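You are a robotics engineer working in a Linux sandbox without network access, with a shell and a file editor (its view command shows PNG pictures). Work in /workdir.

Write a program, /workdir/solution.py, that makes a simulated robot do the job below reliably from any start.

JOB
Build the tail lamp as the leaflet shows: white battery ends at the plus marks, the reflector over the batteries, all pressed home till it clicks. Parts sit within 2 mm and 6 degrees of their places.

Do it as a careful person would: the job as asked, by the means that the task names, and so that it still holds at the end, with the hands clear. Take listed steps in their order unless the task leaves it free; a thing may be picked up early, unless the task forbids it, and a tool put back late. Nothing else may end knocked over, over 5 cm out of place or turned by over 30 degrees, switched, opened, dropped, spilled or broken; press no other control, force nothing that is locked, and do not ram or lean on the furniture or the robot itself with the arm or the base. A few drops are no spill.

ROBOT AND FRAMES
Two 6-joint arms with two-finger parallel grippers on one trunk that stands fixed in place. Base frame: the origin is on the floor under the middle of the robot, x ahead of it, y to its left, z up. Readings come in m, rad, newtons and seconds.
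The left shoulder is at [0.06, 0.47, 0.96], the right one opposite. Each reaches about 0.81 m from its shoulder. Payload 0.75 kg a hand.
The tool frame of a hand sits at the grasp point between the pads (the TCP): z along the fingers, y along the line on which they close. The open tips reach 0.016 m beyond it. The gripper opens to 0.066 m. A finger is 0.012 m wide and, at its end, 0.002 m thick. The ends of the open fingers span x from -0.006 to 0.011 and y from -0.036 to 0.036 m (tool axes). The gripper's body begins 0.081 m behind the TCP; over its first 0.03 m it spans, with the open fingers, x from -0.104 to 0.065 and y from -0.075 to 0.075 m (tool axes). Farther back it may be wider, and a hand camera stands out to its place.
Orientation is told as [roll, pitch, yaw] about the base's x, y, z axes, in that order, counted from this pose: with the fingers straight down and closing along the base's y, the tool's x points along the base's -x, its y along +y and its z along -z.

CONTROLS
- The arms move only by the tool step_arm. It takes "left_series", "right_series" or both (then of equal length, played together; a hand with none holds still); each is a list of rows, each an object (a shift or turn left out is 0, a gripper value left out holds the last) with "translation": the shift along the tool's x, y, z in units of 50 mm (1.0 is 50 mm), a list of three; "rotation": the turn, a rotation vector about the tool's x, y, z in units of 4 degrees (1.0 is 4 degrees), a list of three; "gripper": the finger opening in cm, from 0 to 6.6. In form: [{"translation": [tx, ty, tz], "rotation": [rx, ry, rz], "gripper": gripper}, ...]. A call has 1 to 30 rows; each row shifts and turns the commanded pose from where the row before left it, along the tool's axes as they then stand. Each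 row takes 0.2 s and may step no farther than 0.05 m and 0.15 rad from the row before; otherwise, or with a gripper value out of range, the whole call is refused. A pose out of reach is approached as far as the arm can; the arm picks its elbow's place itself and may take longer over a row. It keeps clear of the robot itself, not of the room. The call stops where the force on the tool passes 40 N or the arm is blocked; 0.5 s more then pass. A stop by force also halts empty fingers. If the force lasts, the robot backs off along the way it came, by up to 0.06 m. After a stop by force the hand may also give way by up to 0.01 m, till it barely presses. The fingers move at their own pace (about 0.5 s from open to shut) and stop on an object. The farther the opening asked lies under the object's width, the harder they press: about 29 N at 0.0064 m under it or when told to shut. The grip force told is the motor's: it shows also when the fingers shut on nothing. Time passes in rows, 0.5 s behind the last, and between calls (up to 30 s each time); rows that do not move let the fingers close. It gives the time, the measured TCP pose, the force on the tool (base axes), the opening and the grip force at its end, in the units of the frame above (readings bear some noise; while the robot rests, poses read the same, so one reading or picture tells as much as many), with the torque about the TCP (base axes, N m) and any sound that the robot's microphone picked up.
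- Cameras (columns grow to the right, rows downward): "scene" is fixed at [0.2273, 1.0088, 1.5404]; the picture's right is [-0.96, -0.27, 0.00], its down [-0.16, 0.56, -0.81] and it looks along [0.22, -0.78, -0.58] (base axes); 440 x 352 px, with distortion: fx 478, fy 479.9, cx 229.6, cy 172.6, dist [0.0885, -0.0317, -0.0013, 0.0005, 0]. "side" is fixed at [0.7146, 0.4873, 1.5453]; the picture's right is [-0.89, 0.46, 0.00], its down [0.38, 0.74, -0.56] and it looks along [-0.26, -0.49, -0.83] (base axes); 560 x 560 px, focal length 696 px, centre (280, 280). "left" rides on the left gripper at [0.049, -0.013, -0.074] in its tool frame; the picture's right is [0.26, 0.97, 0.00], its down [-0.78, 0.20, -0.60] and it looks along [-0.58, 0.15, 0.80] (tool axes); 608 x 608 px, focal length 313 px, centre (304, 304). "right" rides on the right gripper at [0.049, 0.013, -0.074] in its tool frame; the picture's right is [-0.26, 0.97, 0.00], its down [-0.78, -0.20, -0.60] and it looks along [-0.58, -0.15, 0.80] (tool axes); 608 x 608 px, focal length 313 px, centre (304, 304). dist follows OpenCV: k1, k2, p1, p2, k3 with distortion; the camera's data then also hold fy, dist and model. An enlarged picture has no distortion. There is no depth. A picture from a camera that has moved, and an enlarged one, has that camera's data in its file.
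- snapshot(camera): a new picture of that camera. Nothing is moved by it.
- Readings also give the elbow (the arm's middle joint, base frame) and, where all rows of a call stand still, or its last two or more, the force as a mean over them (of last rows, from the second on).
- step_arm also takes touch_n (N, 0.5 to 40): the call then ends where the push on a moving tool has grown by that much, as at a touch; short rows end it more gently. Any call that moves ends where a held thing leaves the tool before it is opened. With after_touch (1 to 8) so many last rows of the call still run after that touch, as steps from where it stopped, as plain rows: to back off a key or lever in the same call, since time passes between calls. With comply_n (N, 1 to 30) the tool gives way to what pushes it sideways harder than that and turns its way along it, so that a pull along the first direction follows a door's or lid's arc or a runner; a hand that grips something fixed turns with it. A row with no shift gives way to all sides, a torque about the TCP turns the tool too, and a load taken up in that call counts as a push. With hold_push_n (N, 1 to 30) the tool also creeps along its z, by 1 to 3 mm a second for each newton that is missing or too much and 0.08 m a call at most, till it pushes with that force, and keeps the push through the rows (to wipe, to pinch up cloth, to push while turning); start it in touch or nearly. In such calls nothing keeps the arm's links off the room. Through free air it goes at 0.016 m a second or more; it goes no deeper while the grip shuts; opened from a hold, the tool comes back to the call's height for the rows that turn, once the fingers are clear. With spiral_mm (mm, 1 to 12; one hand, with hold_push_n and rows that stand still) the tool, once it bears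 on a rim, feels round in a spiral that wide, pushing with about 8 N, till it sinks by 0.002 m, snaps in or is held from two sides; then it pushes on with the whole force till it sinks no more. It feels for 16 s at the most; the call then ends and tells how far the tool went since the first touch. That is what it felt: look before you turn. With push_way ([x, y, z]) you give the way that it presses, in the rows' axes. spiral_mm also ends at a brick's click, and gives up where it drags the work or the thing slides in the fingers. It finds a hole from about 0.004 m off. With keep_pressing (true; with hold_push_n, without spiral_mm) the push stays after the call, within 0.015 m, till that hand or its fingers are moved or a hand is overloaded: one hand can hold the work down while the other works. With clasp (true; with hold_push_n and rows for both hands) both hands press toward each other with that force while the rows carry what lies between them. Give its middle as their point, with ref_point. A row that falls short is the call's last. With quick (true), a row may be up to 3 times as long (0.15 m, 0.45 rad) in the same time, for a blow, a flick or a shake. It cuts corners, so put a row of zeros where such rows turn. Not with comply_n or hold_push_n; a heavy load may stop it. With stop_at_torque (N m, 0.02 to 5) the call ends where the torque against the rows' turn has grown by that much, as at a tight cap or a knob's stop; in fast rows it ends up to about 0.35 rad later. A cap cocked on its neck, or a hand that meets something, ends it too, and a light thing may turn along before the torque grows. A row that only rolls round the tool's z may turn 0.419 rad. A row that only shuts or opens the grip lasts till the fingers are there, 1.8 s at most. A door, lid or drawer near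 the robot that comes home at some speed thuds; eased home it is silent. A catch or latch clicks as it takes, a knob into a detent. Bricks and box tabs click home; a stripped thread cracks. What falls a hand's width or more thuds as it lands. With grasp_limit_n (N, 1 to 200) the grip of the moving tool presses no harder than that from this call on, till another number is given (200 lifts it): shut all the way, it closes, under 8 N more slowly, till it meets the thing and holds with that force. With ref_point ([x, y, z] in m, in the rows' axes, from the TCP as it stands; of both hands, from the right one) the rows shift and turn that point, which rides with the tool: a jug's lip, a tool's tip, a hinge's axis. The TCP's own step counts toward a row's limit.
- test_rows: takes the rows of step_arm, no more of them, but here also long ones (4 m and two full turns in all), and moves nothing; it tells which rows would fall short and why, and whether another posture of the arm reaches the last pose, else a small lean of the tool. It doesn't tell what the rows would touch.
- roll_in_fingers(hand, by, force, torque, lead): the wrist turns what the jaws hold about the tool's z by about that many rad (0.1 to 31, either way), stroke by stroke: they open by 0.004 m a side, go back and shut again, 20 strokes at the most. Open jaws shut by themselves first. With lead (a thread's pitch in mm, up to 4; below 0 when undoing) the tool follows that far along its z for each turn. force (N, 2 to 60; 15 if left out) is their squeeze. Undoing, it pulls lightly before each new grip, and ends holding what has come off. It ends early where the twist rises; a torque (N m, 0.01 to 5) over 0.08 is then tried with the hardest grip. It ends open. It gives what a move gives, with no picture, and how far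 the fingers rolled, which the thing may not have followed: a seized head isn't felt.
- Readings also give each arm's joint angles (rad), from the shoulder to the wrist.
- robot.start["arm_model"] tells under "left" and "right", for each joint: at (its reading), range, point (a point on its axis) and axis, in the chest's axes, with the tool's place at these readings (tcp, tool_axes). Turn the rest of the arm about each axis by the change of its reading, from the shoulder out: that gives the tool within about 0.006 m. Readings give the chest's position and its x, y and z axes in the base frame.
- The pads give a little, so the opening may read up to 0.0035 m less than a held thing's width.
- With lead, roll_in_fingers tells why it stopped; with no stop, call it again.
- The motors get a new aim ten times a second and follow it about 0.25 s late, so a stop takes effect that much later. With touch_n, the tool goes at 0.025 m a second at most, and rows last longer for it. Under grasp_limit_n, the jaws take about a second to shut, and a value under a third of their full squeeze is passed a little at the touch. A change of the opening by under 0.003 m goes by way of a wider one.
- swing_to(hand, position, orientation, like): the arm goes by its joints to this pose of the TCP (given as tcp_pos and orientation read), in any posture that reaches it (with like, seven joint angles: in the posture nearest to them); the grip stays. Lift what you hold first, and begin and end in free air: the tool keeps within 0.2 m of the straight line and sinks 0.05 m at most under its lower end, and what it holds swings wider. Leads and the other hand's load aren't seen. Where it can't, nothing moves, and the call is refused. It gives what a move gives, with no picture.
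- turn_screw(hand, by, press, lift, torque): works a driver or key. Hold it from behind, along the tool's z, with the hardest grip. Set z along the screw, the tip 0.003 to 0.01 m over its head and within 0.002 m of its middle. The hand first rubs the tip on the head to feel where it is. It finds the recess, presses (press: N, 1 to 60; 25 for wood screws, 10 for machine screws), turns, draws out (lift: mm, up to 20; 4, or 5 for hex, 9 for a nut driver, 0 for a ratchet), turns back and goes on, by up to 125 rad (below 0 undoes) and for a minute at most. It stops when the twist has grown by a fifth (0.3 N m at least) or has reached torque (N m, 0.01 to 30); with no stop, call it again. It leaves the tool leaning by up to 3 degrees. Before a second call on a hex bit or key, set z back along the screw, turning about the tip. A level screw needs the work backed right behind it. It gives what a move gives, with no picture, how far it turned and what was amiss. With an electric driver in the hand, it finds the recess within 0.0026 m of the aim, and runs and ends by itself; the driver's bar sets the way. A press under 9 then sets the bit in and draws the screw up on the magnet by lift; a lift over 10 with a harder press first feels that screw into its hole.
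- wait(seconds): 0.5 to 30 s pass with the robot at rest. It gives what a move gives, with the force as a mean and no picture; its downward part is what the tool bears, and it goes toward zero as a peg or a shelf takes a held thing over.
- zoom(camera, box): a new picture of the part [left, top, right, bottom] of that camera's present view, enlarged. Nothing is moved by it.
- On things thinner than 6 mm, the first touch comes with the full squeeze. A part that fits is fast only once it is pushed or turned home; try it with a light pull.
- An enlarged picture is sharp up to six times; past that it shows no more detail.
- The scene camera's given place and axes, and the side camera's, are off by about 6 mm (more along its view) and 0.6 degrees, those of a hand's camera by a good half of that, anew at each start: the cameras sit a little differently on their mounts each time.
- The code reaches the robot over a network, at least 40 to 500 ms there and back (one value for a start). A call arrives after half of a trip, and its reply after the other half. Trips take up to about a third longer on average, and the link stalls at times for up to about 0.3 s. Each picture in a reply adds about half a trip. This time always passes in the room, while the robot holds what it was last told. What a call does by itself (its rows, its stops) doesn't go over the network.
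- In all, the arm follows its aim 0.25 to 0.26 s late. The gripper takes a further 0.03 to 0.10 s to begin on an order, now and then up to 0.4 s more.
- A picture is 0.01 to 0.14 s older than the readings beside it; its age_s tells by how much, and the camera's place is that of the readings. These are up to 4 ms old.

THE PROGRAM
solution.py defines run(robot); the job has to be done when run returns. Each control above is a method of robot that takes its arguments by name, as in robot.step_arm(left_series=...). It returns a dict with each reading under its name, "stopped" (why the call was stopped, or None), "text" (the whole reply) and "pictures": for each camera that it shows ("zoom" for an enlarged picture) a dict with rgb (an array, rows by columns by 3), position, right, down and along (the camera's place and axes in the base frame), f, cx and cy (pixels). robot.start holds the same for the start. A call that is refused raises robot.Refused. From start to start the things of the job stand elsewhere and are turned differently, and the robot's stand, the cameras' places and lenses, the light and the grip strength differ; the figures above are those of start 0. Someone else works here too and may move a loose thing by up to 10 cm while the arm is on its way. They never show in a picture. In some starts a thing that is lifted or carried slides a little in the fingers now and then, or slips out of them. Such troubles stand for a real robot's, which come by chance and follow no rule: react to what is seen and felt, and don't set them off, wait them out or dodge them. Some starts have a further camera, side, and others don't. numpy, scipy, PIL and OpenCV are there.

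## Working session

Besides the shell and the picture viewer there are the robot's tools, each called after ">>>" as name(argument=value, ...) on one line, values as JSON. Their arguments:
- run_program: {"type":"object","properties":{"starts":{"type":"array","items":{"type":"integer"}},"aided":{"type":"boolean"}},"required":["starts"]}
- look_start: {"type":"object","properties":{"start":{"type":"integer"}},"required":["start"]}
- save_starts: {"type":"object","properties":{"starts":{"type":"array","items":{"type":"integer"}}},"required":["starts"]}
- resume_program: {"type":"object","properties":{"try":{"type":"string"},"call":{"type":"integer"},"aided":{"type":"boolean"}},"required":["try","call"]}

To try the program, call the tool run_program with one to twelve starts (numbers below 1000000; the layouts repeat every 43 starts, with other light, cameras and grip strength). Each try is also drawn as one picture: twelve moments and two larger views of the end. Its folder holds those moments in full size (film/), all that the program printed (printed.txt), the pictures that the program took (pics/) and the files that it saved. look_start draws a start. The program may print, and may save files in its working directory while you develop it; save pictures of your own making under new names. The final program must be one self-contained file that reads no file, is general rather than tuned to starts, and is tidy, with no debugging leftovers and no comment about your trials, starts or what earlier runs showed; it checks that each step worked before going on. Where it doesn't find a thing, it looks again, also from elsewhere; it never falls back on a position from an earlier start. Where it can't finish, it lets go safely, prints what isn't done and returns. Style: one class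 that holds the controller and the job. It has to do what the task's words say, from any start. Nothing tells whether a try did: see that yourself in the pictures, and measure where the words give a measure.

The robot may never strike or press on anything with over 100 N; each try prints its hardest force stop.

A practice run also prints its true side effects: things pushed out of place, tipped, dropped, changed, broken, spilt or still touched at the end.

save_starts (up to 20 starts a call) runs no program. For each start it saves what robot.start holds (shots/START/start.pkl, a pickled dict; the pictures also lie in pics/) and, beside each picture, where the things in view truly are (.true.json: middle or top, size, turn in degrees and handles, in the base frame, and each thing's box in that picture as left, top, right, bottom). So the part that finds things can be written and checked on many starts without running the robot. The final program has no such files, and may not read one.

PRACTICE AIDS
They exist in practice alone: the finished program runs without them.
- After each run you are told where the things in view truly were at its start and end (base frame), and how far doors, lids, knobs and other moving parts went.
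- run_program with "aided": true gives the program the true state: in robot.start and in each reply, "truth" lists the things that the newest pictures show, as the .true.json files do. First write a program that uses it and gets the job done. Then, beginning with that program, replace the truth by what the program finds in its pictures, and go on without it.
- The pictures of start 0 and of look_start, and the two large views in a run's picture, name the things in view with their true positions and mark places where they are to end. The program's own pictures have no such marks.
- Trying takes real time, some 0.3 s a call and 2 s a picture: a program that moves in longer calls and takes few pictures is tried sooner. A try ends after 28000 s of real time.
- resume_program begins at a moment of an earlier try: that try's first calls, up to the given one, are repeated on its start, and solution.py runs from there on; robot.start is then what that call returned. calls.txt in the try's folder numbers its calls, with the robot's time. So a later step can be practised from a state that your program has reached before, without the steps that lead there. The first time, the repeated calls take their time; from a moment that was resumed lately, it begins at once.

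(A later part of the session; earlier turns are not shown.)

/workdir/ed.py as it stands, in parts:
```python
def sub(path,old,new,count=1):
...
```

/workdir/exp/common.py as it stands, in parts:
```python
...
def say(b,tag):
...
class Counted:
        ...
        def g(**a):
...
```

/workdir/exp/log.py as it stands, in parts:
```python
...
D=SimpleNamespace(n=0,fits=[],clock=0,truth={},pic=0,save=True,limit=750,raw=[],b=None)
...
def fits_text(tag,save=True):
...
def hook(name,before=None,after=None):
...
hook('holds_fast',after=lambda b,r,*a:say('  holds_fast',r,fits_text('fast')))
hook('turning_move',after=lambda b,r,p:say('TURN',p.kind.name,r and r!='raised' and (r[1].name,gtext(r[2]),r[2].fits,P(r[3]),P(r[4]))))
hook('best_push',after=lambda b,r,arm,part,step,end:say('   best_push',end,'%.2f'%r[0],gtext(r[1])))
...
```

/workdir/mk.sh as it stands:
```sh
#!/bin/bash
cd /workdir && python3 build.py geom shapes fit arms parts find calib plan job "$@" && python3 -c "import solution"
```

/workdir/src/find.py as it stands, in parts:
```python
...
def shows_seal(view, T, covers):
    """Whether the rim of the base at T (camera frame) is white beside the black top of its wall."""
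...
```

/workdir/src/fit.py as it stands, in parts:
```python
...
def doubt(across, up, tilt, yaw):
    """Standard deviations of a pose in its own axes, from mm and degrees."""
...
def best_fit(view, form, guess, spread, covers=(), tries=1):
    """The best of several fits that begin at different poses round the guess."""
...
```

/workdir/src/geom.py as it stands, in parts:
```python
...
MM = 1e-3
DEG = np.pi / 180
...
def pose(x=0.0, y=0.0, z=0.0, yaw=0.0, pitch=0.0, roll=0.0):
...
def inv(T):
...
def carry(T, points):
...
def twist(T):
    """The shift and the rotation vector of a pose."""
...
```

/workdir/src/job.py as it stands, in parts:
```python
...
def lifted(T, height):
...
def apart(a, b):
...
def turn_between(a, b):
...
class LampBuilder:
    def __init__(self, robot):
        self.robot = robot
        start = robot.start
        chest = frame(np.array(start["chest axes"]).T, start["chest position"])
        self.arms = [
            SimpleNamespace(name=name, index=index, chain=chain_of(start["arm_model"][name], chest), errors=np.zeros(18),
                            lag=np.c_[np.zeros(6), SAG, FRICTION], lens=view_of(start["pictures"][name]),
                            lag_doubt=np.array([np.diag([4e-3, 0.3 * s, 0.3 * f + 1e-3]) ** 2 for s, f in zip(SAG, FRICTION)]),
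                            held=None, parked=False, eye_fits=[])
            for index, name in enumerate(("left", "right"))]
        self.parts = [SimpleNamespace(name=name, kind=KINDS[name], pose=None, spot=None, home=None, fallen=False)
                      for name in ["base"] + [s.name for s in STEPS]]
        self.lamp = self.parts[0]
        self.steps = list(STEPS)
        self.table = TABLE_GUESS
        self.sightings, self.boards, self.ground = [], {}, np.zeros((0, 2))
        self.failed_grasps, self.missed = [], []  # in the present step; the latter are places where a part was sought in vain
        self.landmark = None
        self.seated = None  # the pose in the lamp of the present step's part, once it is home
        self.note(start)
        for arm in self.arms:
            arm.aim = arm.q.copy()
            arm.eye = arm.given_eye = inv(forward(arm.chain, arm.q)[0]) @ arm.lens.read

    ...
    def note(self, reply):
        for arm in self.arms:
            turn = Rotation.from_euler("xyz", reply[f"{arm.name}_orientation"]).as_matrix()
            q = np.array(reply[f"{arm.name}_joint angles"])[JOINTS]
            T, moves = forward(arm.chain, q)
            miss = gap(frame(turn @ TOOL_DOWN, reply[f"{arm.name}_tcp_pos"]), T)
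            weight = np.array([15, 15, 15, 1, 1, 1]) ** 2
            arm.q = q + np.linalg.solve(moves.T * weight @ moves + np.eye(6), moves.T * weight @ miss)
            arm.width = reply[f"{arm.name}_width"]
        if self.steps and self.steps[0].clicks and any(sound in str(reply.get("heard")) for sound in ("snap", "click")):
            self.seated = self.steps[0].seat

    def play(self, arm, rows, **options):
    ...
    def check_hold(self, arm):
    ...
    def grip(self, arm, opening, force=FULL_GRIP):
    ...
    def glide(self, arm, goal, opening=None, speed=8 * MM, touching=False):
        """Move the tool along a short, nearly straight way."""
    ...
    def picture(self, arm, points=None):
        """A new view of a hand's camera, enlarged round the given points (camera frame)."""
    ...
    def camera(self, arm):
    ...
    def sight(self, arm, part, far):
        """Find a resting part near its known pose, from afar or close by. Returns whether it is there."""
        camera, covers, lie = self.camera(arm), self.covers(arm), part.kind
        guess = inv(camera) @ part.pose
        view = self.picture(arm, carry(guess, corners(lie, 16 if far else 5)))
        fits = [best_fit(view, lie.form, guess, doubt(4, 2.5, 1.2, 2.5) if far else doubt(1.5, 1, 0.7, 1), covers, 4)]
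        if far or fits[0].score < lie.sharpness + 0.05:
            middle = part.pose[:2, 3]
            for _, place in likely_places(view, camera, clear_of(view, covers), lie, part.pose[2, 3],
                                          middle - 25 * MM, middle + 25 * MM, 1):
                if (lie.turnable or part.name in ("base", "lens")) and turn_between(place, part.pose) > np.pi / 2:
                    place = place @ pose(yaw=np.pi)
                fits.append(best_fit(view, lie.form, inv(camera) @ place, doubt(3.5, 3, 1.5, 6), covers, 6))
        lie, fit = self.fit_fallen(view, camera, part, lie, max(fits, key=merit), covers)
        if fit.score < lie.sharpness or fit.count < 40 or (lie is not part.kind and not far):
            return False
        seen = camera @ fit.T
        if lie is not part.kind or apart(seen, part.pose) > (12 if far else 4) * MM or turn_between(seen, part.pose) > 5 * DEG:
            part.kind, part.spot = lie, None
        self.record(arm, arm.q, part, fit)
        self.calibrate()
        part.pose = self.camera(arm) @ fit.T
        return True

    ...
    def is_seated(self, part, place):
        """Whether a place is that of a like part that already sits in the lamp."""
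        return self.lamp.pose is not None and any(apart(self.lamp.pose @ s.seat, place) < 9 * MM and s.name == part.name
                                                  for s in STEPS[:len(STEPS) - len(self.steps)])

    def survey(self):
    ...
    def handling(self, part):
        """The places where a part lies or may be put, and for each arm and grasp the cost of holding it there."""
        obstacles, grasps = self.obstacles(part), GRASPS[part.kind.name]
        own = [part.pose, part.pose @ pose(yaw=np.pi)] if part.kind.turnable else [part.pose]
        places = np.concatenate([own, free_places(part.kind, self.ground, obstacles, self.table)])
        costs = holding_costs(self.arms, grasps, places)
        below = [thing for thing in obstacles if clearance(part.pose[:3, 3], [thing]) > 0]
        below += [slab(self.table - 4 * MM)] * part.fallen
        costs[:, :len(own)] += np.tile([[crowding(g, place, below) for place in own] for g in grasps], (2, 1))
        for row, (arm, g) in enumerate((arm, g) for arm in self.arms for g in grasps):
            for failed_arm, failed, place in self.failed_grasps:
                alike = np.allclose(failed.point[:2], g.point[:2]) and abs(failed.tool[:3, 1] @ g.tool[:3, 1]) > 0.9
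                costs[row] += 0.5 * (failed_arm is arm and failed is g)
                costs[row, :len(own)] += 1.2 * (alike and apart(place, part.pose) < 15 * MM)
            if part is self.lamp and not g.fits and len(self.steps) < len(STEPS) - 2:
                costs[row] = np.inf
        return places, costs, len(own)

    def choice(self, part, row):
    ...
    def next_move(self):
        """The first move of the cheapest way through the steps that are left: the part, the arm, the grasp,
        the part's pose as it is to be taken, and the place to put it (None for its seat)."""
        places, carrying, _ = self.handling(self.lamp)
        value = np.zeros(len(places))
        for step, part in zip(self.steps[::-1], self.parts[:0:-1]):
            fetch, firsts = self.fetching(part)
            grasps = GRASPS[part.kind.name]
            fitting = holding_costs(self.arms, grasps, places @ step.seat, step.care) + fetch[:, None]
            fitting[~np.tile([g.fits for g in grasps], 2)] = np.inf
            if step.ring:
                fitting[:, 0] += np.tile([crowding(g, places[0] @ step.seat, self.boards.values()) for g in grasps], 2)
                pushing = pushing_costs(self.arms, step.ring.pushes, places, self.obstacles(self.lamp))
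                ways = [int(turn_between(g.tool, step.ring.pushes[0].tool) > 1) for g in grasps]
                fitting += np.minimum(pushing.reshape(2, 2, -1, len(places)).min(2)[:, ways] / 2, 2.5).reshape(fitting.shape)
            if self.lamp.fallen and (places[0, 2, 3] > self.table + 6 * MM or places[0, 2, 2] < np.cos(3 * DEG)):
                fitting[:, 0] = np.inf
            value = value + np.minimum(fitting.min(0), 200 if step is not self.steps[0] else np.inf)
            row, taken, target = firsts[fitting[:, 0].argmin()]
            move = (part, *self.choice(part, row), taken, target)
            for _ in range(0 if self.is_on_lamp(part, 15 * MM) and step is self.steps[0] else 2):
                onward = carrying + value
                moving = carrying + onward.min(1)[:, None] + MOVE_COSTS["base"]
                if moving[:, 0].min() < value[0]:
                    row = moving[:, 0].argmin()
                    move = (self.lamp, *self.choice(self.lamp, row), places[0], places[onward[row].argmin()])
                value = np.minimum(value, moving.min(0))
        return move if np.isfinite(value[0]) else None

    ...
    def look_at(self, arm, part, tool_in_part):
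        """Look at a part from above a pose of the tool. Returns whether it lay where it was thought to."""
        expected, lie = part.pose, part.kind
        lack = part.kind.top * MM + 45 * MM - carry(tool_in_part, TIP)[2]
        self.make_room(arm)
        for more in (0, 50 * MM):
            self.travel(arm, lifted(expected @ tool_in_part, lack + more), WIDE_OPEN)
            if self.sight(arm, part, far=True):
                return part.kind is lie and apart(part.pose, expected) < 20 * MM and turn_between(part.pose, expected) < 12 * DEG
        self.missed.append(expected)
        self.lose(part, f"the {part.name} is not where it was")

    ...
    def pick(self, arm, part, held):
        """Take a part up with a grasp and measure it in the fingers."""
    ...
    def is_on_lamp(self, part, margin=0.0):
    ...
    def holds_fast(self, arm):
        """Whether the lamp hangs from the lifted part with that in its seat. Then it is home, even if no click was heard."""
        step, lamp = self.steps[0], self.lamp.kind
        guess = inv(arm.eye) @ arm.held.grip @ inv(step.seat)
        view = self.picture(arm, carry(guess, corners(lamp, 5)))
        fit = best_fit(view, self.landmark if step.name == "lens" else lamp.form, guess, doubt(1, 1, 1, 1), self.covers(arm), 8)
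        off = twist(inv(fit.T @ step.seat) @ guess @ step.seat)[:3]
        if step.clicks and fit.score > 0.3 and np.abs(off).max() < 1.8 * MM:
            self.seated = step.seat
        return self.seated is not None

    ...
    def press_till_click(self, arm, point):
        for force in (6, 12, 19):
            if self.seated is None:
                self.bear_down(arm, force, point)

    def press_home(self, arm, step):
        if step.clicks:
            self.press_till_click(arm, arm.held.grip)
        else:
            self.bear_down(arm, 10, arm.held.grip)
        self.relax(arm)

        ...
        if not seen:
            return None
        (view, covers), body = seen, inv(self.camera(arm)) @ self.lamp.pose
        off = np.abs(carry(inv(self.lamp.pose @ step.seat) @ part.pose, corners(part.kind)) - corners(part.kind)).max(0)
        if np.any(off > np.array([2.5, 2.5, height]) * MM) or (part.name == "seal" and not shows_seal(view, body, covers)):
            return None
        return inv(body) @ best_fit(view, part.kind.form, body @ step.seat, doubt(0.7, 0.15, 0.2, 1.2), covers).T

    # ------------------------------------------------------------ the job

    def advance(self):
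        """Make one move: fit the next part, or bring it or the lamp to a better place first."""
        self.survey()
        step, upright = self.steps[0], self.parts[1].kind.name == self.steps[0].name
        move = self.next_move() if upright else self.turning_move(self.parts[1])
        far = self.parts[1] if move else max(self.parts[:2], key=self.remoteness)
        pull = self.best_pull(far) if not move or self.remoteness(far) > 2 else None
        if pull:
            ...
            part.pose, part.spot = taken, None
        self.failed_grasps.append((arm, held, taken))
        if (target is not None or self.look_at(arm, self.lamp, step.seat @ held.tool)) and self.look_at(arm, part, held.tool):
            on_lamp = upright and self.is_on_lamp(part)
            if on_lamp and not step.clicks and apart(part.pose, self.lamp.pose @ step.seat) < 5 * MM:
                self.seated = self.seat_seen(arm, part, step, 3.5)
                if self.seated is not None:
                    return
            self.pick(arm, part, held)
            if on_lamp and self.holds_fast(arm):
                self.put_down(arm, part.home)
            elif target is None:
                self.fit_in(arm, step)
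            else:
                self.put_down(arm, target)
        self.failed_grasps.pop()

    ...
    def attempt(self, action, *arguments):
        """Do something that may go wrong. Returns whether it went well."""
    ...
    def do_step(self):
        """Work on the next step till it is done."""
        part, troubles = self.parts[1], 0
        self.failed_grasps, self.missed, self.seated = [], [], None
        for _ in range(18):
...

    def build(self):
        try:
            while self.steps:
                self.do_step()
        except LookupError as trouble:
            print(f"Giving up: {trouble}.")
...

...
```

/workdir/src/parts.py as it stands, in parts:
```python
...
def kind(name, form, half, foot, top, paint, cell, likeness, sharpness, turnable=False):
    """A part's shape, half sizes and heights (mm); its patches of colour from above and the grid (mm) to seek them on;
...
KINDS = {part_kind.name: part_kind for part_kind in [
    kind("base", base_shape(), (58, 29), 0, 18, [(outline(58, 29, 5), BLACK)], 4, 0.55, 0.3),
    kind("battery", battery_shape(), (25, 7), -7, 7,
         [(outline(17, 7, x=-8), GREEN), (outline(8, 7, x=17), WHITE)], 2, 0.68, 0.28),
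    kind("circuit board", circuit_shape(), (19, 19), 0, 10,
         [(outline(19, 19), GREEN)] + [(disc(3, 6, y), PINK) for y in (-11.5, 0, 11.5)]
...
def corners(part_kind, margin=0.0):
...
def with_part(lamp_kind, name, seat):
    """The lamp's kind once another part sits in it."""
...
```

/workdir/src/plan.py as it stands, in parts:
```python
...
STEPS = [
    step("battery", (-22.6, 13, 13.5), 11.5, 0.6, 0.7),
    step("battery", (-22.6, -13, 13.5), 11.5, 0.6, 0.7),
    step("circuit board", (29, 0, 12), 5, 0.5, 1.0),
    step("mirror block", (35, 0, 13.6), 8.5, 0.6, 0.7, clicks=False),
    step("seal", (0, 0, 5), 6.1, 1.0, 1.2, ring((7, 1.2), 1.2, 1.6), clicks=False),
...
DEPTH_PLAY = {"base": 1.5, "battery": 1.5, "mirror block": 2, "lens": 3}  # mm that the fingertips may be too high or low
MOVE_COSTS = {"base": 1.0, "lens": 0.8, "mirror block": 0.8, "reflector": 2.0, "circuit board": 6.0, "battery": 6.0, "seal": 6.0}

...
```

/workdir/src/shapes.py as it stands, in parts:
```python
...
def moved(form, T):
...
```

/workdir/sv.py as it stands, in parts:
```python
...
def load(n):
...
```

```bash
cd /workdir; cp -r src src_v9; cat > e7.py <<'E'
from ed import *
sub(J,'''        self.steps = list(STEPS)
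''','''        self.steps = list(STEPS)
        self.done = []  # for each finished step: the step, its part and the lamp's kind without that
        self.handled = False  # whether anything was taken up since steps were last taken back
''')
sub(J,'''        if self.steps and self.steps[0].clicks and any(sound in str(reply.get("heard")) for sound in ("snap", "click")):
            self.seated = self.steps[0].seat
''','''        heard = str(reply.get("heard"))
        if self.steps and self.steps[0].clicks:
            if "snap" in heard or "click" in heard:
                self.seated = self.steps[0].seat
            elif "pop" in heard:
                self.seated = None
''')
sub(J,'''                                          middle - 25 * MM, middle + 25 * MM, 1):
                if (lie.turnable''','''                                          middle - 25 * MM, middle + 25 * MM, 1):
                if self.is_seated(part, place):
                    continue
                if (lie.turnable''')
sub(J,'''        return self.lamp.pose is not None and any(apart(self.lamp.pose @ s.seat, place) < 9 * MM and s.name == part.name
                                                  for s in STEPS[:len(STEPS) - len(self.steps)])
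''','''        return self.lamp.pose is not None and any(step.name == part.name and apart(self.lamp.pose @ step.seat, place) < 9 * MM
                                                  for step, _, _ in self.done)
''')
sub(J,"not g.fits and len(self.steps) < len(STEPS) - 2:","not g.fits and len(self.done) > 2:")
sub(J,'''onward.min(1)[:, None] + MOVE_COSTS["base"]
''','''onward.min(1)[:, None] + MOVE_COSTS["base with loose parts" if step.ring else "base"]
''')
sub(P,'''MOVE_COSTS = {"base": 1.0, "lens": 0.8, "mirror block": 0.8, "reflector": 2.0, "circuit board": 6.0, "battery": 6.0, "seal": 6.0}''',
'''MOVE_COSTS = {"base": 1.0, "base with loose parts": 1.8, "lens": 0.8, "mirror block": 0.8, "reflector": 2.0,
              "circuit board": 6.0, "battery": 6.0, "seal": 6.0}''')
sub(J,'''                return part.kind is lie and apart(part.pose, expected) < 20 * MM and turn_between(part.pose, expected) < 12 * DEG
''','''                if part is self.lamp and self.steps[0].ring and self.handled and not self.is_on_lamp(self.parts[1], 25 * MM):
                    self.check_loose_parts(arm)
                return part.kind is lie and apart(part.pose, expected) < 20 * MM and turn_between(part.pose, expected) < 12 * DEG
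''')
sub(J,"Returns whether it lay where it was thought to.","Returns whether it was as and where it was thought to be.")
sub(J,'''    # ------------------------------------------------------------ the job
''','''    def check_loose_parts(self, arm):
        """Look whether the mirror block and the seal, which merely lie in the lamp, are still in their places.
        If one is not, take back the steps from there on."""
        lamp, covers = self.lamp, self.covers(arm)
        body = inv(self.camera(arm)) @ lamp.pose
        view = self.picture(arm, carry(body, corners(lamp.kind, 8)))
        fit = best_fit(view, self.landmark, body, doubt(1, 0.5, 0.3, 1), covers, 3)
        if fit.score < KINDS["mirror block"].sharpness or np.linalg.norm((fit.T - body)[:3, 3]) > 2.2 * MM:
            self.take_back("mirror block")
        elif self.steps[0].name == "lens" and not shows_seal(view, body, covers + moved(self.done[-1][2].form, body).solids):
            self.take_back("seal")

    # ------------------------------------------------------------ the job

    def take_back(self, name):
        """Count the steps as not done, back to that of the named part."""
        while self.steps[0].name != name:
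            step, part, self.lamp.kind = self.done.pop()
            part.pose, part.spot, part.fallen = self.lamp.pose @ step.seat, None, True
            self.steps.insert(0, step)
            self.parts.insert(1, part)
        self.lamp.spot, self.handled = None, False
''')
sub(J,'''        part, troubles = self.parts[1], 0
        self.failed_grasps''','''        troubles = 0
        self.failed_grasps''')
sub(J,'''                break
        if self.seated is None:
            raise LookupError(f"the {part.name} could not be fitted")
        self.lamp.kind = with_part(self.lamp.kind, part.name, self.seated)
        if part.name == "mirror block":
            self.landmark = moved(part.kind.form, self.seated)
        del self.steps[0], self.parts[1]
''','''                break
        if self.seated is None:
            raise LookupError(f"the {self.steps[0].name} could not be fitted")
        step, part = self.steps.pop(0), self.parts.pop(1)
        self.done.append((step, part, self.lamp.kind))
        self.lamp.kind = with_part(self.lamp.kind, part.name, self.seated)
        if part.name == "mirror block":
            self.landmark = moved(part.kind.form, self.seated)
''')
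sub(J,'''            while self.steps:
                self.do_step()
''','''            for _ in range(3 * len(STEPS)):
                if self.steps:
                    self.do_step()
''')
sub(J,'''            self.pick(arm, part, held)
            if on_lamp and self.holds_fast(arm):''','''            self.handled = True
            self.pick(arm, part, held)
            if on_lamp and self.holds_fast(arm):''')
sub(J,'''        step, lamp = self.steps[0], self.lamp.kind
        guess = inv(arm.eye) @ arm.held.grip @ inv(step.seat)
        view = self.picture(arm, carry(guess, corners(lamp, 5)))
        fit = best_fit(view, self.landmark if step.name == "lens" else lamp.form, guess, doubt(1, 1, 1, 1), self.covers(arm), 8)
        off = twist(inv(fit.T @ step.seat) @ guess @ step.seat)[:3]
        if step.clicks and fit.score > 0.3 and np.abs(off).max() < 1.8 * MM:
            self.seated = step.seat
''','''        step, lamp, held = self.steps[0], self.lamp.kind, inv(arm.eye) @ arm.held.grip
        if not step.clicks:
            return False
        view = self.picture(arm, carry(held @ inv(step.seat), corners(lamp, 5)))
        form, least = (self.landmark, 0.22) if step.name == "lens" else (lamp.form, 0.3)
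        rolls = np.arange(-48, 49, 6) if step.name == "battery" else [0]
        fit = max((best_fit(view, moved(form, inv(step.seat)), held @ pose(roll=roll * DEG), doubt(1, 1, 1.5, 1), self.covers(arm), 5)
                   for roll in rolls), key=merit)
        if fit.score > least and np.abs(twist(inv(fit.T) @ held)[:3]).max() < 1.8 * MM:
            self.seated = step.seat
''')
sub(L,"hook('turning_move'","hook('check_loose_parts',before=lambda b,a:D.fits.clear(),after=lambda b,r,a:say('  LOOSE',fits_text('loose'),b.steps[0].name))\nhook('take_back',before=lambda b,n:say('TAKE_BACK',n))\nhook('turning_move'")
E
python3 e7.py; sed -n 1,58p src/fit.py; grep -n "def hidden" -A22 src/*.py; grep -n "def moved" -A14 src/shapes.py; ls exp
```

```text
from shapes import *

# ---------------------------------------------------------------- fitting shapes to pictures

def view_of(picture):
    """A picture with its lens and its colour gradients."""
    rgb, grey = picture["rgb"], picture["rgb"].mean(2)
    soft = cv2.GaussianBlur(np.sqrt(rgb.astype(np.float32) / 255 + 0.02), (0, 0), 0.9)
    return SimpleNamespace(
        rgb=rgb, f=picture["f"], centre=np.array([picture["cx"], picture["cy"]]) - 0.5,
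        size=np.array(rgb.shape[1::-1]), bright=np.float32(grey > 0.8 * np.percentile(grey[::4, ::4], 70)),
        read=frame(np.c_[picture["right"], picture["down"], picture["along"]], picture["position"]),
        gx=cv2.Sobel(soft, cv2.CV_32F, 1, 0, scale=1 / 8), gy=cv2.Sobel(soft, cv2.CV_32F, 0, 1, scale=1 / 8))


def project(view, points):
    return view.f * points[..., :2] / np.maximum(points[..., 2:], 1e-3) + view.centre


def lookup(image, pixels):
    pixels = np.ascontiguousarray(pixels, np.float32)
    return cv2.remap(image, pixels, None, cv2.INTER_LINEAR, borderMode=cv2.BORDER_REPLICATE)


def visible_edges(view, form, T, covers=()):
    """The edge samples of a shape at T (camera frame) that the view shows."""
    eye = inv(T)[:3, 3]
    rows = [form.edges]
    if len(form.rods):
        middle, axis, radius = form.rods[:, :3], form.rods[:, 3:6], form.rods[:, 6:]
        out = eye - middle
        out -= axis * (out * axis).sum(1, keepdims=True)
        sine = np.minimum(radius / np.linalg.norm(out, axis=1, keepdims=True), 1)
        for side in (1, -1):
            way = unit(out) * sine + side * np.cross(axis, unit(out)) * np.sqrt(1 - sine ** 2)
            rows.append(np.c_[middle + radius * way, axis])
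    rows = np.vstack(rows)
    seen = carry(T, rows[:, :3])
    pixels = project(view, seen)
    keep = (seen[:, 2] > 0.02) & (pixels > 4).all(1) & (pixels < view.size - 5).all(1)
    keep &= np.abs((unit(rows[:, :3] - eye) * rows[:, 3:]).sum(1)) < 0.95
    keep[keep] = ~hidden(seen[keep], np.zeros(3), covers, 0.7 * MM)
    keep[keep] = ~hidden(rows[keep, :3], eye, form.solids, -0.12 * MM)
    return rows[keep], keep


def edge_geometry(view, rows, T):
    """Each sample's pixel, its normal, and how a twist of the shape moves it along that."""
    seen = carry(T, rows[:, :3])
    pixels = project(view, seen)
    along = unit(project(view, seen + 1e-4 * rows[:, 3:] @ T[:3, :3].T) - pixels)
    normals = np.c_[along[:, 1], -along[:, 0]]
    pull = np.c_[normals, -(normals * seen[:, :2]).sum(1) / seen[:, 2]] * view.f / seen[:, 2:]
    pull = pull @ T[:3, :3]
    return pixels, normals, np.c_[pull, np.cross(rows[:, :3], pull)]


def edge_peaks(view, pixels, normals, reach, count=5):
src/shapes.py:90:def hidden(points, eye, solids, margin=0.0):
src/shapes.py-91-    """Which points have a solid between them and the eye."""
src/shapes.py-92-    out = np.zeros(len(points), bool)
src/shapes.py-93-    rays = points - eye
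src/shapes.py-94-    reach = 1 - 0.5 * MM / np.linalg.norm(rays, axis=1)
src/shapes.py-95-    for solid in solids:
src/shapes.py-96-        slope = rays @ solid[:, :3].T
src/shapes.py-97-        slope[np.abs(slope) < 1e-12] = 1e-12
src/shapes.py-98-        t = (solid[:, 3] + margin - solid[:, :3] @ eye) / slope
src/shapes.py-99-        enter = np.where(slope < 0, t, 0).max(1)
src/shapes.py-100-        leave = np.where(slope > 0, t, np.inf).min(1)
src/shapes.py-101-        out |= enter < np.minimum(leave, reach)
src/shapes.py-102-    return out
73:def moved(form, T):
74-    def lines(rows):
75-        return np.c_[carry(T, rows[:, :3]), rows[:, 3:6] @ T[:3, :3].T, rows[:, 6:]]
76-
77-    def planes(rows):
78-        normals = rows[:, :3] @ T[:3, :3].T
79-        return np.c_[normals, rows[:, 3] + normals @ T[:3, 3]]
80-
81-    return SimpleNamespace(edges=lines(form.edges), rods=lines(form.rods), white=None,
82-                           solids=[planes(s) for s in form.solids])
83-
84-
85-def joined(forms):
86-    return shape([f.edges for f in forms], [s for f in forms for s in f.solids],
87-                 [f.rods for f in forms])
common.py
deaf.py
e1.py
e10.py
e2.py
e3.py
e4.py
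e5.py
e6.py
e7.py
e8.py
e9.py
flip.py
log.py
ring.py
```

```bash
cd /workdir; python3 -c "
import pickle
for s in (1,2,4,5,6,7,8,10): print(s, round(pickle.load(open(f'shots/{s}/start.pkl','rb'))['left_tcp_pos'][0],4))"
```

```text
1 0.3306
2 0.4671
4 0.3329
5 0.4121
6 0.3199
7 0.2626
8 0.3243
10 0.371
```

```bash
cd /workdir; cat > exp/drop.py <<'E'
_note=LampBuilder.note
def _deaf(self,reply):
    if round(self.robot.start['left_tcp_pos'][0],4)==0.4671: reply={**reply,'heard':None}
    _note(self,reply)
LampBuilder.note=_deaf
_do=LampBuilder.do_step
D.dropped=False
def _dostep(self):
    _do(self)
    plan={0.3306:(5,25,0),0.3329:(5,35,12),0.2626:(5,50,-15),0.3199:(4,40,15),0.3243:(5,60,8)}.get(round(self.robot.start['left_tcp_pos'][0],4))
    if plan and len(self.done)==plan[0] and not D.dropped:
        D.dropped=True
        def drop():
            places,costs,own=self.handling(self.lamp); arm,g=self.choice(self.lamp,costs[:,0].argmin())
            self.look_at(arm,self.lamp,g.tool); self.handled=True; self.pick(arm,self.lamp,g)
            self.glide(arm,lifted(self.lamp.home,plan[1]*MM)@pose(pitch=plan[2]*DEG)@inv(self.lamp.grip))
            say('HARNESS DROP'); self.grip(arm,66*MM); w=arm.width; arm.width=0
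            try: self.check_hold(arm)
            finally: arm.width=w
        self.attempt(drop)
        for arm in self.arms: self.attempt(self.free_hand,arm)
LampBuilder.do_step=_dostep
E
./mk.sh exp/log.py exp/drop.py; python3 t7.py 5 12 2>&1 | tail -8
```

```text
5 1.1s base:l24(1.06,1.59)>[0.39,0.04,40]! batt:r-8(1.20,1.00) batt:r8(1.37,1.00) circ:l-0(1.94,1.09) mirr:l-0(1.00,1.05) seal:l-0(1.52,1.09) PULL lens:r28(1.13)[-43.47 -11.65] base:l-0(1.09,1.07)>[0.39,0.04,-120] lens:r16(0.93,1.18) refl:l-0(1.74,1.12)
12 1.6s base:l24(1.01,1.58)>[0.33,-0.02,180]! batt:r-0(1.37,1.24) batt:r-0(1.20,1.12) circ:l-0(1.72,1.02) mirr:r-0(1.57,1.35) seal:l8(1.45,1.04) PULL lens:r16(0.91)[-57.96 -15.53] lens:r-0(0.96,1.25) refl:r8(0.92,1.26)
```

>>> run_program(starts=[1,2,4,6,7,8,70,71,72,73,91,105])

```text
start 1: the program ran to its end; ended at 803 s after 398 calls; force stops 0; side effects: none; picture: runs/032_start1/film.png
truly, at the start (base frame, m): lamp base middle [0.445, 0.005, 0.749], turned 179.0 degrees; mirror block middle [0.604, 0.024, 0.745], turned -86.0 degrees; white seal middle [0.529, 0.197, 0.759], turned -64.0 degrees; green battery middle [0.286, -0.055, 0.757], turned -91.0 degrees; green battery middle [0.331, -0.056, 0.757], turned 89.0 degrees; circuit board middle [0.439, 0.19, 0.763], turned -64.0 degrees; red lens middle [0.505, -0.169, 0.753], turned 45.0 degrees; red reflector middle [0.468, 0.133, 0.761], turned -64.0 degrees; ribbed board middle [0.497, 0.181, 0.749], turned -64.0 degrees; ribbed board middle [0.309, -0.055, 0.748], turned -91.0 degrees; dome nut middle [0.576, 0.333, 0.756], turned -90.0 degrees; dome nut middle [0.576, 0.397, 0.756], turned -90.0 degrees
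truly, at the end (base frame, m): lamp base middle [0.319, 0.033, 0.749], turned 0.0 degrees; mirror block middle [0.354, 0.033, 0.759], turned 1.0 degrees; white seal middle [0.319, 0.033, 0.746], turned 0.0 degrees; green battery middle [0.296, 0.02, 0.755], turned -1.0 degrees; green battery middle [0.296, 0.046, 0.754], turned -1.0 degrees; circuit board middle [0.348, 0.033, 0.757], turned 0.0 degrees; red lens middle [0.319, 0.033, 0.761], turned 0.0 degrees; red reflector middle [0.293, 0.033, 0.775], turned -1.0 degrees; dome nut middle [0.576, 0.397, 0.756], turned -90.0 degrees; dome nut middle [0.576, 0.333, 0.756], turned -90.0 degrees; ribbed board middle [0.497, 0.181, 0.749], turned -64.0 degrees; ribbed board middle [0.309, -0.055, 0.748], turned -91.0 degrees; pedal end plate middle [0.626, 0.365, 0.759], turned -90.0 degrees
The lamp is built.
 troubles 1

start 2: the program ran to its end; ended at 835 s after 458 calls; force stops 0; side effects: none; picture: runs/032_start2/film.png
truly, at the start (base frame, m): lamp base middle [0.426, 0.121, 0.749], turned -5.0 degrees; mirror block middle [0.273, -0.094, 0.745], turned -164.0 degrees; white seal middle [0.536, 0.246, 0.759], turned -83.0 degrees; green battery middle [0.325, -0.006, 0.757], turned -80.0 degrees; green battery middle [0.369, 0.001, 0.757], turned 100.0 degrees; circuit board middle [0.448, 0.269, 0.763], turned -83.0 degrees; red lens middle [0.452, 0.004, 0.753], turned 81.0 degrees; red reflector middle [0.456, 0.206, 0.761], turned -83.0 degrees; dome nut middle [0.526, 0.433, 0.756], turned -90.0 degrees; ribbed board middle [0.347, -0.003, 0.748], turned -80.0 degrees; amber reflector middle [0.63, 0.433, 0.78], turned 0.0 degrees; pedal end plate middle [0.576,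 0.465, 0.759], turned -90.0 degrees; dome nut middle [0.526, 0.497, 0.756], turned -90.0 degrees; ribbed board middle [0.5, 0.242, 0.749], turned -83.0 degrees; amber reflector middle [0.63, 0.497, 0.78], turned 0.0 degrees; peg board middle [0.608, 0.465, 0.752], turned -90.0 degrees
truly, at the end (base frame, m): lamp base middle [0.435, 0.118, 0.749], turned -20.0 degrees; mirror block middle [0.467, 0.107, 0.759], turned 160.0 degrees; white seal middle [0.435, 0.118, 0.746], turned -20.0 degrees; green battery middle [0.409, 0.114, 0.754], turned -20.0 degrees; green battery middle [0.418, 0.138, 0.754], turned -19.0 degrees; circuit board middle [0.462, 0.108, 0.757], turned -20.0 degrees; red lens middle [0.435, 0.118, 0.761], turned -20.0 degrees; red reflector middle [0.41, 0.127, 0.775], turned -20.0 degrees; dome nut middle [0.526, 0.433, 0.756], turned -90.0 degrees; dome nut middle [0.526, 0.497, 0.756], turned -90.0 degrees; ribbed board middle [0.5, 0.242, 0.749], turned -83.0 degrees; pedal end plate middle [0.576, 0.465, 0.759], turned -90.0 degrees; amber reflector middle [0.63, 0.433, 0.78], turned 0.0 degrees; peg board middle [0.608, 0.465, 0.752], turned -90.0 degrees
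The lamp is built.
 troubles 2

start 4: the program ran to its end; ended at 723 s after 326 calls; force stops 0; side effects: none; picture: runs/032_start4/film.png
truly, at the start (base frame, m): lamp base middle [0.404, 0.021, 0.749], turned 13.0 degrees; mirror block middle [0.306, -0.015, 0.745], turned -157.0 degrees; white seal middle [0.481, 0.189, 0.759], turned -81.0 degrees; green battery middle [0.362, -0.166, 0.757], turned -69.0 degrees; green battery middle [0.405, -0.15, 0.757], turned 111.0 degrees; circuit board middle [0.393, 0.209, 0.763], turned -81.0 degrees; red lens middle [0.557, -0.127, 0.753], turned 171.0 degrees; red reflector middle [0.403, 0.146, 0.761], turned -81.0 degrees; ribbed board middle [0.446, 0.183, 0.749], turned -81.0 degrees; ribbed board middle [0.384, -0.158, 0.748], turned -69.0 degrees; dome nut middle [0.576, 0.333, 0.756], turned -90.0 degrees; dome nut middle [0.576, 0.397, 0.756], turned -90.0 degrees; pedal end plate middle [0.626, 0.365, 0.759], turned -90.0 degrees
truly, at the end (base frame, m): lamp base middle [0.326, 0.063, 0.749], turned -82.0 degrees; mirror block middle [0.33, 0.029, 0.759], turned -82.0 degrees; white seal middle [0.326, 0.063, 0.746], turned -82.0 degrees; green battery middle [0.335, 0.087, 0.754], turned -83.0 degrees; green battery middle [0.31, 0.084, 0.754], turned -83.0 degrees; circuit board middle [0.33, 0.034, 0.757], turned -82.0 degrees; red lens middle [0.326, 0.063, 0.761], turned -82.0 degrees; red reflector middle [0.322, 0.089, 0.775], turned -82.0 degrees; ribbed board middle [0.385, -0.157, 0.748], turned -69.0 degrees; ribbed board middle [0.446, 0.183, 0.749], turned -81.0 degrees; dome nut middle [0.576, 0.397, 0.756], turned -90.0 degrees; dust cap middle [0.548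, 0.52, 0.75], turned -90.0 degrees; dome nut middle [0.576, 0.333, 0.756], turned -90.0 degrees; pedal end plate middle [0.626, 0.365, 0.759], turned -90.0 degrees
The lamp is built.
 troubles 1

start 6: the program ran to its end; ended at 703 s after 367 calls; force stops 0; side effects: none; picture: runs/032_start6/film.png
truly, at the start (base frame, m): lamp base middle [0.596, 0.017, 0.749], turned 139.0 degrees; mirror block middle [0.406, 0.2, 0.745], turned 171.0 degrees; white seal middle [0.575, 0.261, 0.759], turned -57.0 degrees; green battery middle [0.379, -0.093, 0.757], turned -111.0 degrees; green battery middle [0.421, -0.109, 0.757], turned 69.0 degrees; circuit board middle [0.486, 0.244, 0.763], turned -57.0 degrees; red lens middle [0.548, -0.129, 0.753], turned -95.0 degrees; red reflector middle [0.521, 0.19, 0.761], turned -57.0 degrees; ribbed board middle [0.4, -0.101, 0.748], turned -111.0 degrees; ribbed board middle [0.545, 0.241, 0.749], turned -57.0 degrees
truly, at the end (base frame, m): lamp base middle [0.365, 0.041, 0.749], turned -103.0 degrees; mirror block middle [0.357, 0.007, 0.759], turned 77.0 degrees; white seal middle [0.364, 0.041, 0.746], turned -103.0 degrees; green battery middle [0.357, 0.066, 0.754], turned -102.0 degrees; green battery middle [0.382, 0.06, 0.754], turned -102.0 degrees; circuit board middle [0.358, 0.013, 0.757], turned -103.0 degrees; red lens middle [0.365, 0.041, 0.761], turned -103.0 degrees; red reflector middle [0.37, 0.066, 0.775], turned -103.0 degrees; ribbed board middle [0.544, 0.241, 0.749], turned -57.0 degrees; ribbed board middle [0.4, -0.101, 0.748], turned -111.0 degrees; dome nut middle [0.626, 0.383, 0.756], turned -90.0 degrees; dome nut middle [0.626, 0.447, 0.756], turned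 -90.0 degrees; dust cap middle [0.598, 0.57, 0.75], turned -90.0 degrees
The lamp is built.
 troubles 2

start 7: the program ran to its end; ended at 842 s after 395 calls; force stops 0; side effects: none; picture: runs/032_start7/film.png
truly, at the start (base frame, m): lamp base middle [0.502, 0.04, 0.749], turned -102.0 degrees; mirror block middle [0.299, 0.005, 0.745], turned 159.0 degrees; white seal middle [0.51, 0.207, 0.759], turned -94.0 degrees; green battery middle [0.285, -0.096, 0.757], turned -114.0 degrees; green battery middle [0.326, -0.114, 0.757], turned 66.0 degrees; circuit board middle [0.429, 0.247, 0.763], turned -94.0 degrees; red lens middle [0.478, -0.113, 0.753], turned -135.0 degrees; red reflector middle [0.424, 0.183, 0.761], turned -94.0 degrees; ribbed board middle [0.305, -0.105, 0.748], turned -114.0 degrees; ribbed board middle [0.474, 0.21, 0.749], turned -94.0 degrees
truly, at the end (base frame, m): lamp base middle [0.364, -0.012, 0.749], turned -98.0 degrees; mirror block middle [0.358, -0.047, 0.759], turned 82.0 degrees; white seal middle [0.364, -0.012, 0.746], turned -98.0 degrees; green battery middle [0.354, 0.012, 0.754], turned -99.0 degrees; green battery middle [0.38, 0.009, 0.755], turned -98.0 degrees; circuit board middle [0.359, -0.041, 0.757], turned -98.0 degrees; red lens middle [0.364, -0.012, 0.761], turned -98.0 degrees; red reflector middle [0.367, 0.013, 0.775], turned -98.0 degrees; dome nut middle [0.526, 0.383, 0.756], turned -90.0 degrees; dome nut middle [0.526, 0.447, 0.756], turned -90.0 degrees; ribbed board middle [0.474, 0.21, 0.749], turned -94.0 degrees; dust cap middle [0.498, 0.57, 0.75], turned -90.0 degrees; ribbed board middle [0.305, -0.105, 0.748], turned -114.0 degrees; pedal end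 plate middle [0.576, 0.415, 0.759], turned -90.0 degrees; peg board middle [0.608, 0.415, 0.752], turned -90.0 degrees; amber reflector middle [0.63, 0.383, 0.78], turned 0.0 degrees
The lamp is built.
 troubles 2

start 8: the program ran to its end; ended at 713 s after 336 calls; force stops 0; side effects: none; picture: runs/032_start8/film.png
truly, at the start (base frame, m): lamp base middle [0.552, 0.091, 0.749], turned 75.0 degrees; mirror block middle [0.298, -0.123, 0.745], turned 84.0 degrees; white seal middle [0.392, 0.126, 0.759], turned -58.0 degrees; green battery middle [0.344, -0.041, 0.757], turned -92.0 degrees; green battery middle [0.389, -0.042, 0.757], turned 88.0 degrees; circuit board middle [0.302, 0.111, 0.763], turned -58.0 degrees; red lens middle [0.543, -0.059, 0.753], turned 40.0 degrees; red reflector middle [0.336, 0.056, 0.761], turned -58.0 degrees; ribbed board middle [0.366, -0.041, 0.748], turned -92.0 degrees; ribbed board middle [0.361, 0.107, 0.749], turned -58.0 degrees
truly, at the end (base frame, m): lamp base middle [0.457, 0.219, 0.749], turned 119.0 degrees; mirror block middle [0.441, 0.25, 0.759], turned -62.0 degrees; white seal middle [0.457, 0.219, 0.746], turned -61.0 degrees; green battery middle [0.457, 0.193, 0.754], turned 120.0 degrees; green battery middle [0.48, 0.205, 0.754], turned 119.0 degrees; circuit board middle [0.443, 0.244, 0.757], turned 118.0 degrees; red lens middle [0.457, 0.219, 0.761], turned 119.0 degrees; red reflector middle [0.47, 0.196, 0.775], turned -62.0 degrees; dome nut middle [0.526, 0.433, 0.756], turned -90.0 degrees; dome nut middle [0.526, 0.497, 0.756], turned -90.0 degrees; ribbed board middle [0.361, 0.107, 0.749], turned -58.0 degrees; pedal end plate middle [0.576,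 0.465, 0.759], turned -90.0 degrees; dust cap middle [0.498, 0.62, 0.75], turned -90.0 degrees; amber reflector middle [0.63, 0.433, 0.78], turned 0.0 degrees; peg board middle [0.608, 0.465, 0.752], turned -90.0 degrees; amber reflector middle [0.63, 0.497, 0.78], turned 0.0 degrees
The lamp is built.
 troubles 1

start 70: the program ran to its end; ended at 721 s after 373 calls; force stops 0; side effects: none; picture: runs/032_start70/film.png
truly, at the start (base frame, m): lamp base middle [0.44, -0.002, 0.749], turned 11.0 degrees; mirror block middle [0.532, -0.18, 0.745], turned 109.0 degrees; white seal middle [0.439, 0.163, 0.759], turned -75.0 degrees; green battery middle [0.379, -0.1, 0.757], turned -127.0 degrees; green battery middle [0.415, -0.128, 0.757], turned 53.0 degrees; circuit board middle [0.349, 0.175, 0.763], turned -75.0 degrees; red lens middle [0.561, 0.098, 0.753], turned -85.0 degrees; red reflector middle [0.365, 0.113, 0.761], turned -75.0 degrees; ribbed board middle [0.404, 0.154, 0.749], turned -75.0 degrees; ribbed board middle [0.397, -0.114, 0.748], turned -127.0 degrees; dome nut middle [0.576, 0.333, 0.756], turned -90.0 degrees
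truly, at the end (base frame, m): lamp base middle [0.355, -0.006, 0.749], turned 1.0 degrees; mirror block middle [0.39, -0.006, 0.759], turned -179.0 degrees; white seal middle [0.355, -0.006, 0.746], turned 1.0 degrees; green battery middle [0.332, -0.02, 0.754], turned 1.0 degrees; green battery middle [0.332, 0.007, 0.754], turned 1.0 degrees; circuit board middle [0.384, -0.006, 0.757], turned 1.0 degrees; red lens middle [0.355, -0.006, 0.761], turned 1.0 degrees; red reflector middle [0.329, -0.007, 0.775], turned 0.0 degrees; ribbed board middle [0.404, 0.154, 0.749], turned -75.0 degrees; dome nut middle [0.576, 0.397, 0.756], turned -90.0 degrees; dust cap middle [0.548, 0.52, 0.75], turned -90.0 degrees; dome nut middle [0.576, 0.333, 0.756], turned -90.0 degrees; ribbed board middle [0.397, -0.114, 0.748], turned -128.0 degrees; pedal end plate middle [0.626, 0.365, 0.759], turned -90.0 degrees
The lamp is built.
 troubles 2

start 71: the program ran to its end; ended at 636 s after 309 calls; force stops 0; side effects: none; picture: runs/032_start71/film.png
truly, at the start (base frame, m): lamp base middle [0.466, 0.012, 0.749], turned -95.0 degrees; mirror block middle [0.436, 0.339, 0.745], turned 83.0 degrees; white seal middle [0.481, 0.183, 0.759], turned -82.0 degrees; green battery middle [0.301, -0.048, 0.757], turned -64.0 degrees; green battery middle [0.342, -0.028, 0.757], turned 116.0 degrees; circuit board middle [0.393, 0.204, 0.763], turned -82.0 degrees; red lens middle [0.473, -0.133, 0.753], turned 77.0 degrees; red reflector middle [0.402, 0.141, 0.761], turned -82.0 degrees; ribbed board middle [0.446, 0.178, 0.749], turned -82.0 degrees; ribbed board middle [0.322, -0.038, 0.748], turned -64.0 degrees; leaflet middle [0.665,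 0.044, 0.873], turned -96.0 degrees; dome nut middle [0.526, 0.383, 0.756], turned -90.0 degrees; dome nut middle [0.526, 0.447, 0.756], turned -90.0 degrees; pedal end plate middle [0.576, 0.415, 0.759], turned -90.0 degrees
truly, at the end (base frame, m): lamp base middle [0.33, 0.071, 0.749], turned 40.0 degrees; mirror block middle [0.356, 0.093, 0.759], turned 40.0 degrees; white seal middle [0.33, 0.071, 0.746], turned 40.0 degrees; green battery middle [0.321, 0.046, 0.754], turned 40.0 degrees; green battery middle [0.304, 0.066, 0.755], turned 40.0 degrees; circuit board middle [0.352, 0.089, 0.757], turned 40.0 degrees; red lens middle [0.33, 0.071, 0.761], turned 40.0 degrees; red reflector middle [0.31, 0.054, 0.775], turned -140.0 degrees; dome nut middle [0.526, 0.383, 0.756], turned -90.0 degrees; dome nut middle [0.526, 0.447, 0.756], turned -90.0 degrees; ribbed board middle [0.446, 0.178, 0.749], turned -82.0 degrees; dust cap middle [0.498, 0.57, 0.75], turned -90.0 degrees; pedal end plate middle [0.576, 0.415, 0.759], turned -90.0 degrees; peg board middle [0.608, 0.415, 0.752], turned -90.0 degrees; amber reflector middle [0.63, 0.383, 0.78], turned 0.0 degrees; amber reflector middle [0.63, 0.447, 0.78], turned 0.0 degrees
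The lamp is built.
 troubles 0

start 72: the program ran to its end; ended at 833 s after 404 calls; force stops 0; side effects: none; picture: runs/032_start72/film.png
truly, at the start (base frame, m): lamp base middle [0.577, 0.016, 0.749], turned -72.0 degrees; mirror block middle [0.569, -0.171, 0.745], turned -66.0 degrees; white seal middle [0.467, 0.175, 0.759], turned -102.0 degrees; green battery middle [0.347, -0.151, 0.757], turned -94.0 degrees; green battery middle [0.392, -0.154, 0.757], turned 86.0 degrees; circuit board middle [0.391, 0.225, 0.763], turned -102.0 degrees; red lens middle [0.366, -0.037, 0.753], turned 27.0 degrees; red reflector middle [0.378, 0.162, 0.761], turned -102.0 degrees; ribbed board middle [0.432, 0.182, 0.749], turned -102.0 degrees; ribbed board middle [0.369, -0.153, 0.748], turned -94.0 degrees; dome nut middle [0.576, 0.333, 0.756], turned -90.0 degrees; dome nut middle [0.576, 0.397, 0.756], turned -90.0 degrees; pedal end plate middle [0.626, 0.365, 0.759], turned -90.0 degrees; amber reflector middle [0.68, 0.333, 0.78], turned 0.0 degrees; peg board middle [0.658, 0.365, 0.752], turned -90.0 degrees; amber reflector middle [0.68, 0.397, 0.78], turned 0.0 degrees
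truly, at the end (base frame, m): lamp base middle [0.353, 0.051, 0.749], turned -159.0 degrees; mirror block middle [0.321, 0.04, 0.759], turned 21.0 degrees; white seal middle [0.353, 0.052, 0.746], turned 21.0 degrees; green battery middle [0.379, 0.047, 0.754], turned -159.0 degrees; green battery middle [0.37, 0.072, 0.755], turned -158.0 degrees; circuit board middle [0.326, 0.041, 0.757], turned -159.0 degrees; red lens middle [0.353, 0.051, 0.761], turned -160.0 degrees; red reflector middle [0.378, 0.061, 0.775], turned -159.0 degrees; ribbed board middle [0.37, -0.153, 0.748], turned -94.0 degrees; ribbed board middle [0.431, 0.182, 0.749], turned -102.0 degrees; dome nut middle [0.576, 0.397, 0.756], turned -90.0 degrees; dust cap middle [0.548, 0.52, 0.75], turned -90.0 degrees; dome nut middle [0.576, 0.333, 0.756], turned -90.0 degrees; pedal end plate middle [0.626, 0.365, 0.759], turned -90.0 degrees
The lamp is built.
 troubles 2

start 73: the program ran to its end; ended at 704 s after 336 calls; force stops 0; side effects: none; picture: runs/032_start73/film.png
truly, at the start (base frame, m): lamp base middle [0.445, 0.015, 0.749], turned 176.0 degrees; mirror block middle [0.328, 0.04, 0.745], turned 38.0 degrees; white seal middle [0.518, 0.173, 0.759], turned -109.0 degrees; green battery middle [0.405, -0.106, 0.757], turned -117.0 degrees; green battery middle [0.446, -0.126, 0.757], turned 63.0 degrees; circuit board middle [0.45, 0.233, 0.763], turned -109.0 degrees; red lens middle [0.312, -0.095, 0.753], turned 90.0 degrees; red reflector middle [0.429, 0.172, 0.761], turned -109.0 degrees; ribbed board middle [0.426, -0.116, 0.748], turned -117.0 degrees; ribbed board middle [0.484, 0.185, 0.749], turned -109.0 degrees
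truly, at the end (base frame, m): lamp base middle [0.416, 0.032, 0.749], turned 82.0 degrees; mirror block middle [0.421, 0.066, 0.759], turned 82.0 degrees; white seal middle [0.416, 0.032, 0.746], turned -98.0 degrees; green battery middle [0.4, 0.011, 0.754], turned 83.0 degrees; circuit board middle [0.42, 0.061, 0.757], turned 81.0 degrees; red lens middle [0.416, 0.032, 0.761], turned 82.0 degrees; red reflector middle [0.412, 0.006, 0.775], turned -98.0 degrees; dome nut middle [0.526, 0.383, 0.756], turned -90.0 degrees; dome nut middle [0.526, 0.447, 0.756], turned -90.0 degrees; ribbed board middle [0.484, 0.185, 0.749], turned -109.0 degrees; pedal end plate middle [0.576, 0.415, 0.759], turned -90.0 degrees; ribbed board middle [0.429, -0.117, 0.748], turned -116.0 degrees; peg board middle [0.608, 0.415, 0.752], turned -90.0 degrees; amber reflector middle [0.63, 0.383, 0.78], turned 0.0 degrees; amber reflector middle [0.63, 0.447, 0.78], turned 0.0 degrees
The lamp is built.
 troubles 1

start 91: the program ran to its end; ended at 869 s after 444 calls; force stops 0; side effects: none; picture: runs/032_start91/film.png
truly, at the start (base frame, m): lamp base middle [0.593, 0.101, 0.749], turned 90.0 degrees; mirror block middle [0.488, 0.115, 0.745], turned 151.0 degrees; white seal middle [0.467, 0.225, 0.759], turned -86.0 degrees; green battery middle [0.431, -0.133, 0.757], turned -107.0 degrees; green battery middle [0.474, -0.147, 0.757], turned 73.0 degrees; circuit board middle [0.381, 0.253, 0.763], turned -86.0 degrees; red lens middle [0.592, -0.118, 0.753], turned -83.0 degrees; red reflector middle [0.385, 0.189, 0.761], turned -86.0 degrees; ribbed board middle [0.431, 0.222, 0.749], turned -86.0 degrees; ribbed board middle [0.453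, -0.14, 0.748], turned -107.0 degrees
truly, at the end (base frame, m): lamp base middle [0.408, 0.069, 0.749], turned -142.0 degrees; mirror block middle [0.381, 0.047, 0.759], turned -143.0 degrees; white seal middle [0.408, 0.069, 0.746], turned 39.0 degrees; green battery middle [0.418, 0.094, 0.755], turned -141.0 degrees; green battery middle [0.435, 0.073, 0.754], turned -141.0 degrees; circuit board middle [0.386, 0.051, 0.757], turned -143.0 degrees; red lens middle [0.408, 0.069, 0.761], turned -141.0 degrees; red reflector middle [0.429, 0.086, 0.775], turned -141.0 degrees; ribbed board middle [0.431, 0.222, 0.749], turned -86.0 degrees; ribbed board middle [0.453, -0.141, 0.748], turned -107.0 degrees; dome nut middle [0.626, 0.383, 0.756], turned -90.0 degrees; dome nut middle [0.626, 0.447, 0.756], turned -90.0 degrees; dust cap middle [0.598, 0.57, 0.75], turned -90.0 degrees
The lamp is built.
 troubles 1

start 105: the program ran to its end; ended at 697 s after 374 calls; force stops 0; side effects: none; picture: runs/032_start105/film.png
truly, at the start (base frame, m): lamp base middle [0.529, -0.056, 0.749], turned 0.0 degrees; mirror block middle [0.519, 0.064, 0.745], turned 7.0 degrees; white seal middle [0.426, 0.108, 0.759], turned -83.0 degrees; green battery middle [0.374, -0.08, 0.757], turned -110.0 degrees; green battery middle [0.417, -0.095, 0.757], turned 70.0 degrees; circuit board middle [0.338, 0.131, 0.763], turned -83.0 degrees; red lens middle [0.517, -0.177, 0.753], turned 113.0 degrees; red reflector middle [0.346, 0.067, 0.761], turned -83.0 degrees; ribbed board middle [0.39, 0.103, 0.749], turned -83.0 degrees; ribbed board middle [0.395, -0.087, 0.748], turned -110.0 degrees; dome nut middle [0.576, 0.283, 0.756],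 turned -90.0 degrees; dome nut middle [0.576, 0.347, 0.756], turned -90.0 degrees; pedal end plate middle [0.626, 0.315, 0.759], turned -90.0 degrees; amber reflector middle [0.68, 0.283, 0.78], turned 0.0 degrees
truly, at the end (base frame, m): lamp base middle [0.416, 0.223, 0.749], turned 176.0 degrees; mirror block middle [0.381, 0.225, 0.759], turned 175.0 degrees; white seal middle [0.416, 0.223, 0.746], turned -4.0 degrees; green battery middle [0.438, 0.209, 0.754], turned 175.0 degrees; green battery middle [0.44, 0.235, 0.754], turned 176.0 degrees; circuit board middle [0.387, 0.225, 0.757], turned 176.0 degrees; red lens middle [0.416, 0.223, 0.761], turned 176.0 degrees; red reflector middle [0.442, 0.221, 0.775], turned -4.0 degrees; dust cap middle [0.548, 0.47, 0.75], turned -90.0 degrees; dome nut middle [0.576, 0.347, 0.756], turned -90.0 degrees; ribbed board middle [0.39, 0.103, 0.749], turned -83.0 degrees; dome nut middle [0.576, 0.283, 0.756], turned -90.0 degrees; ribbed board middle [0.395, -0.087, 0.748], turned -110.0 degrees; pedal end plate middle [0.626, 0.315, 0.759], turned -90.0 degrees
The lamp is built.
 troubles 2
```

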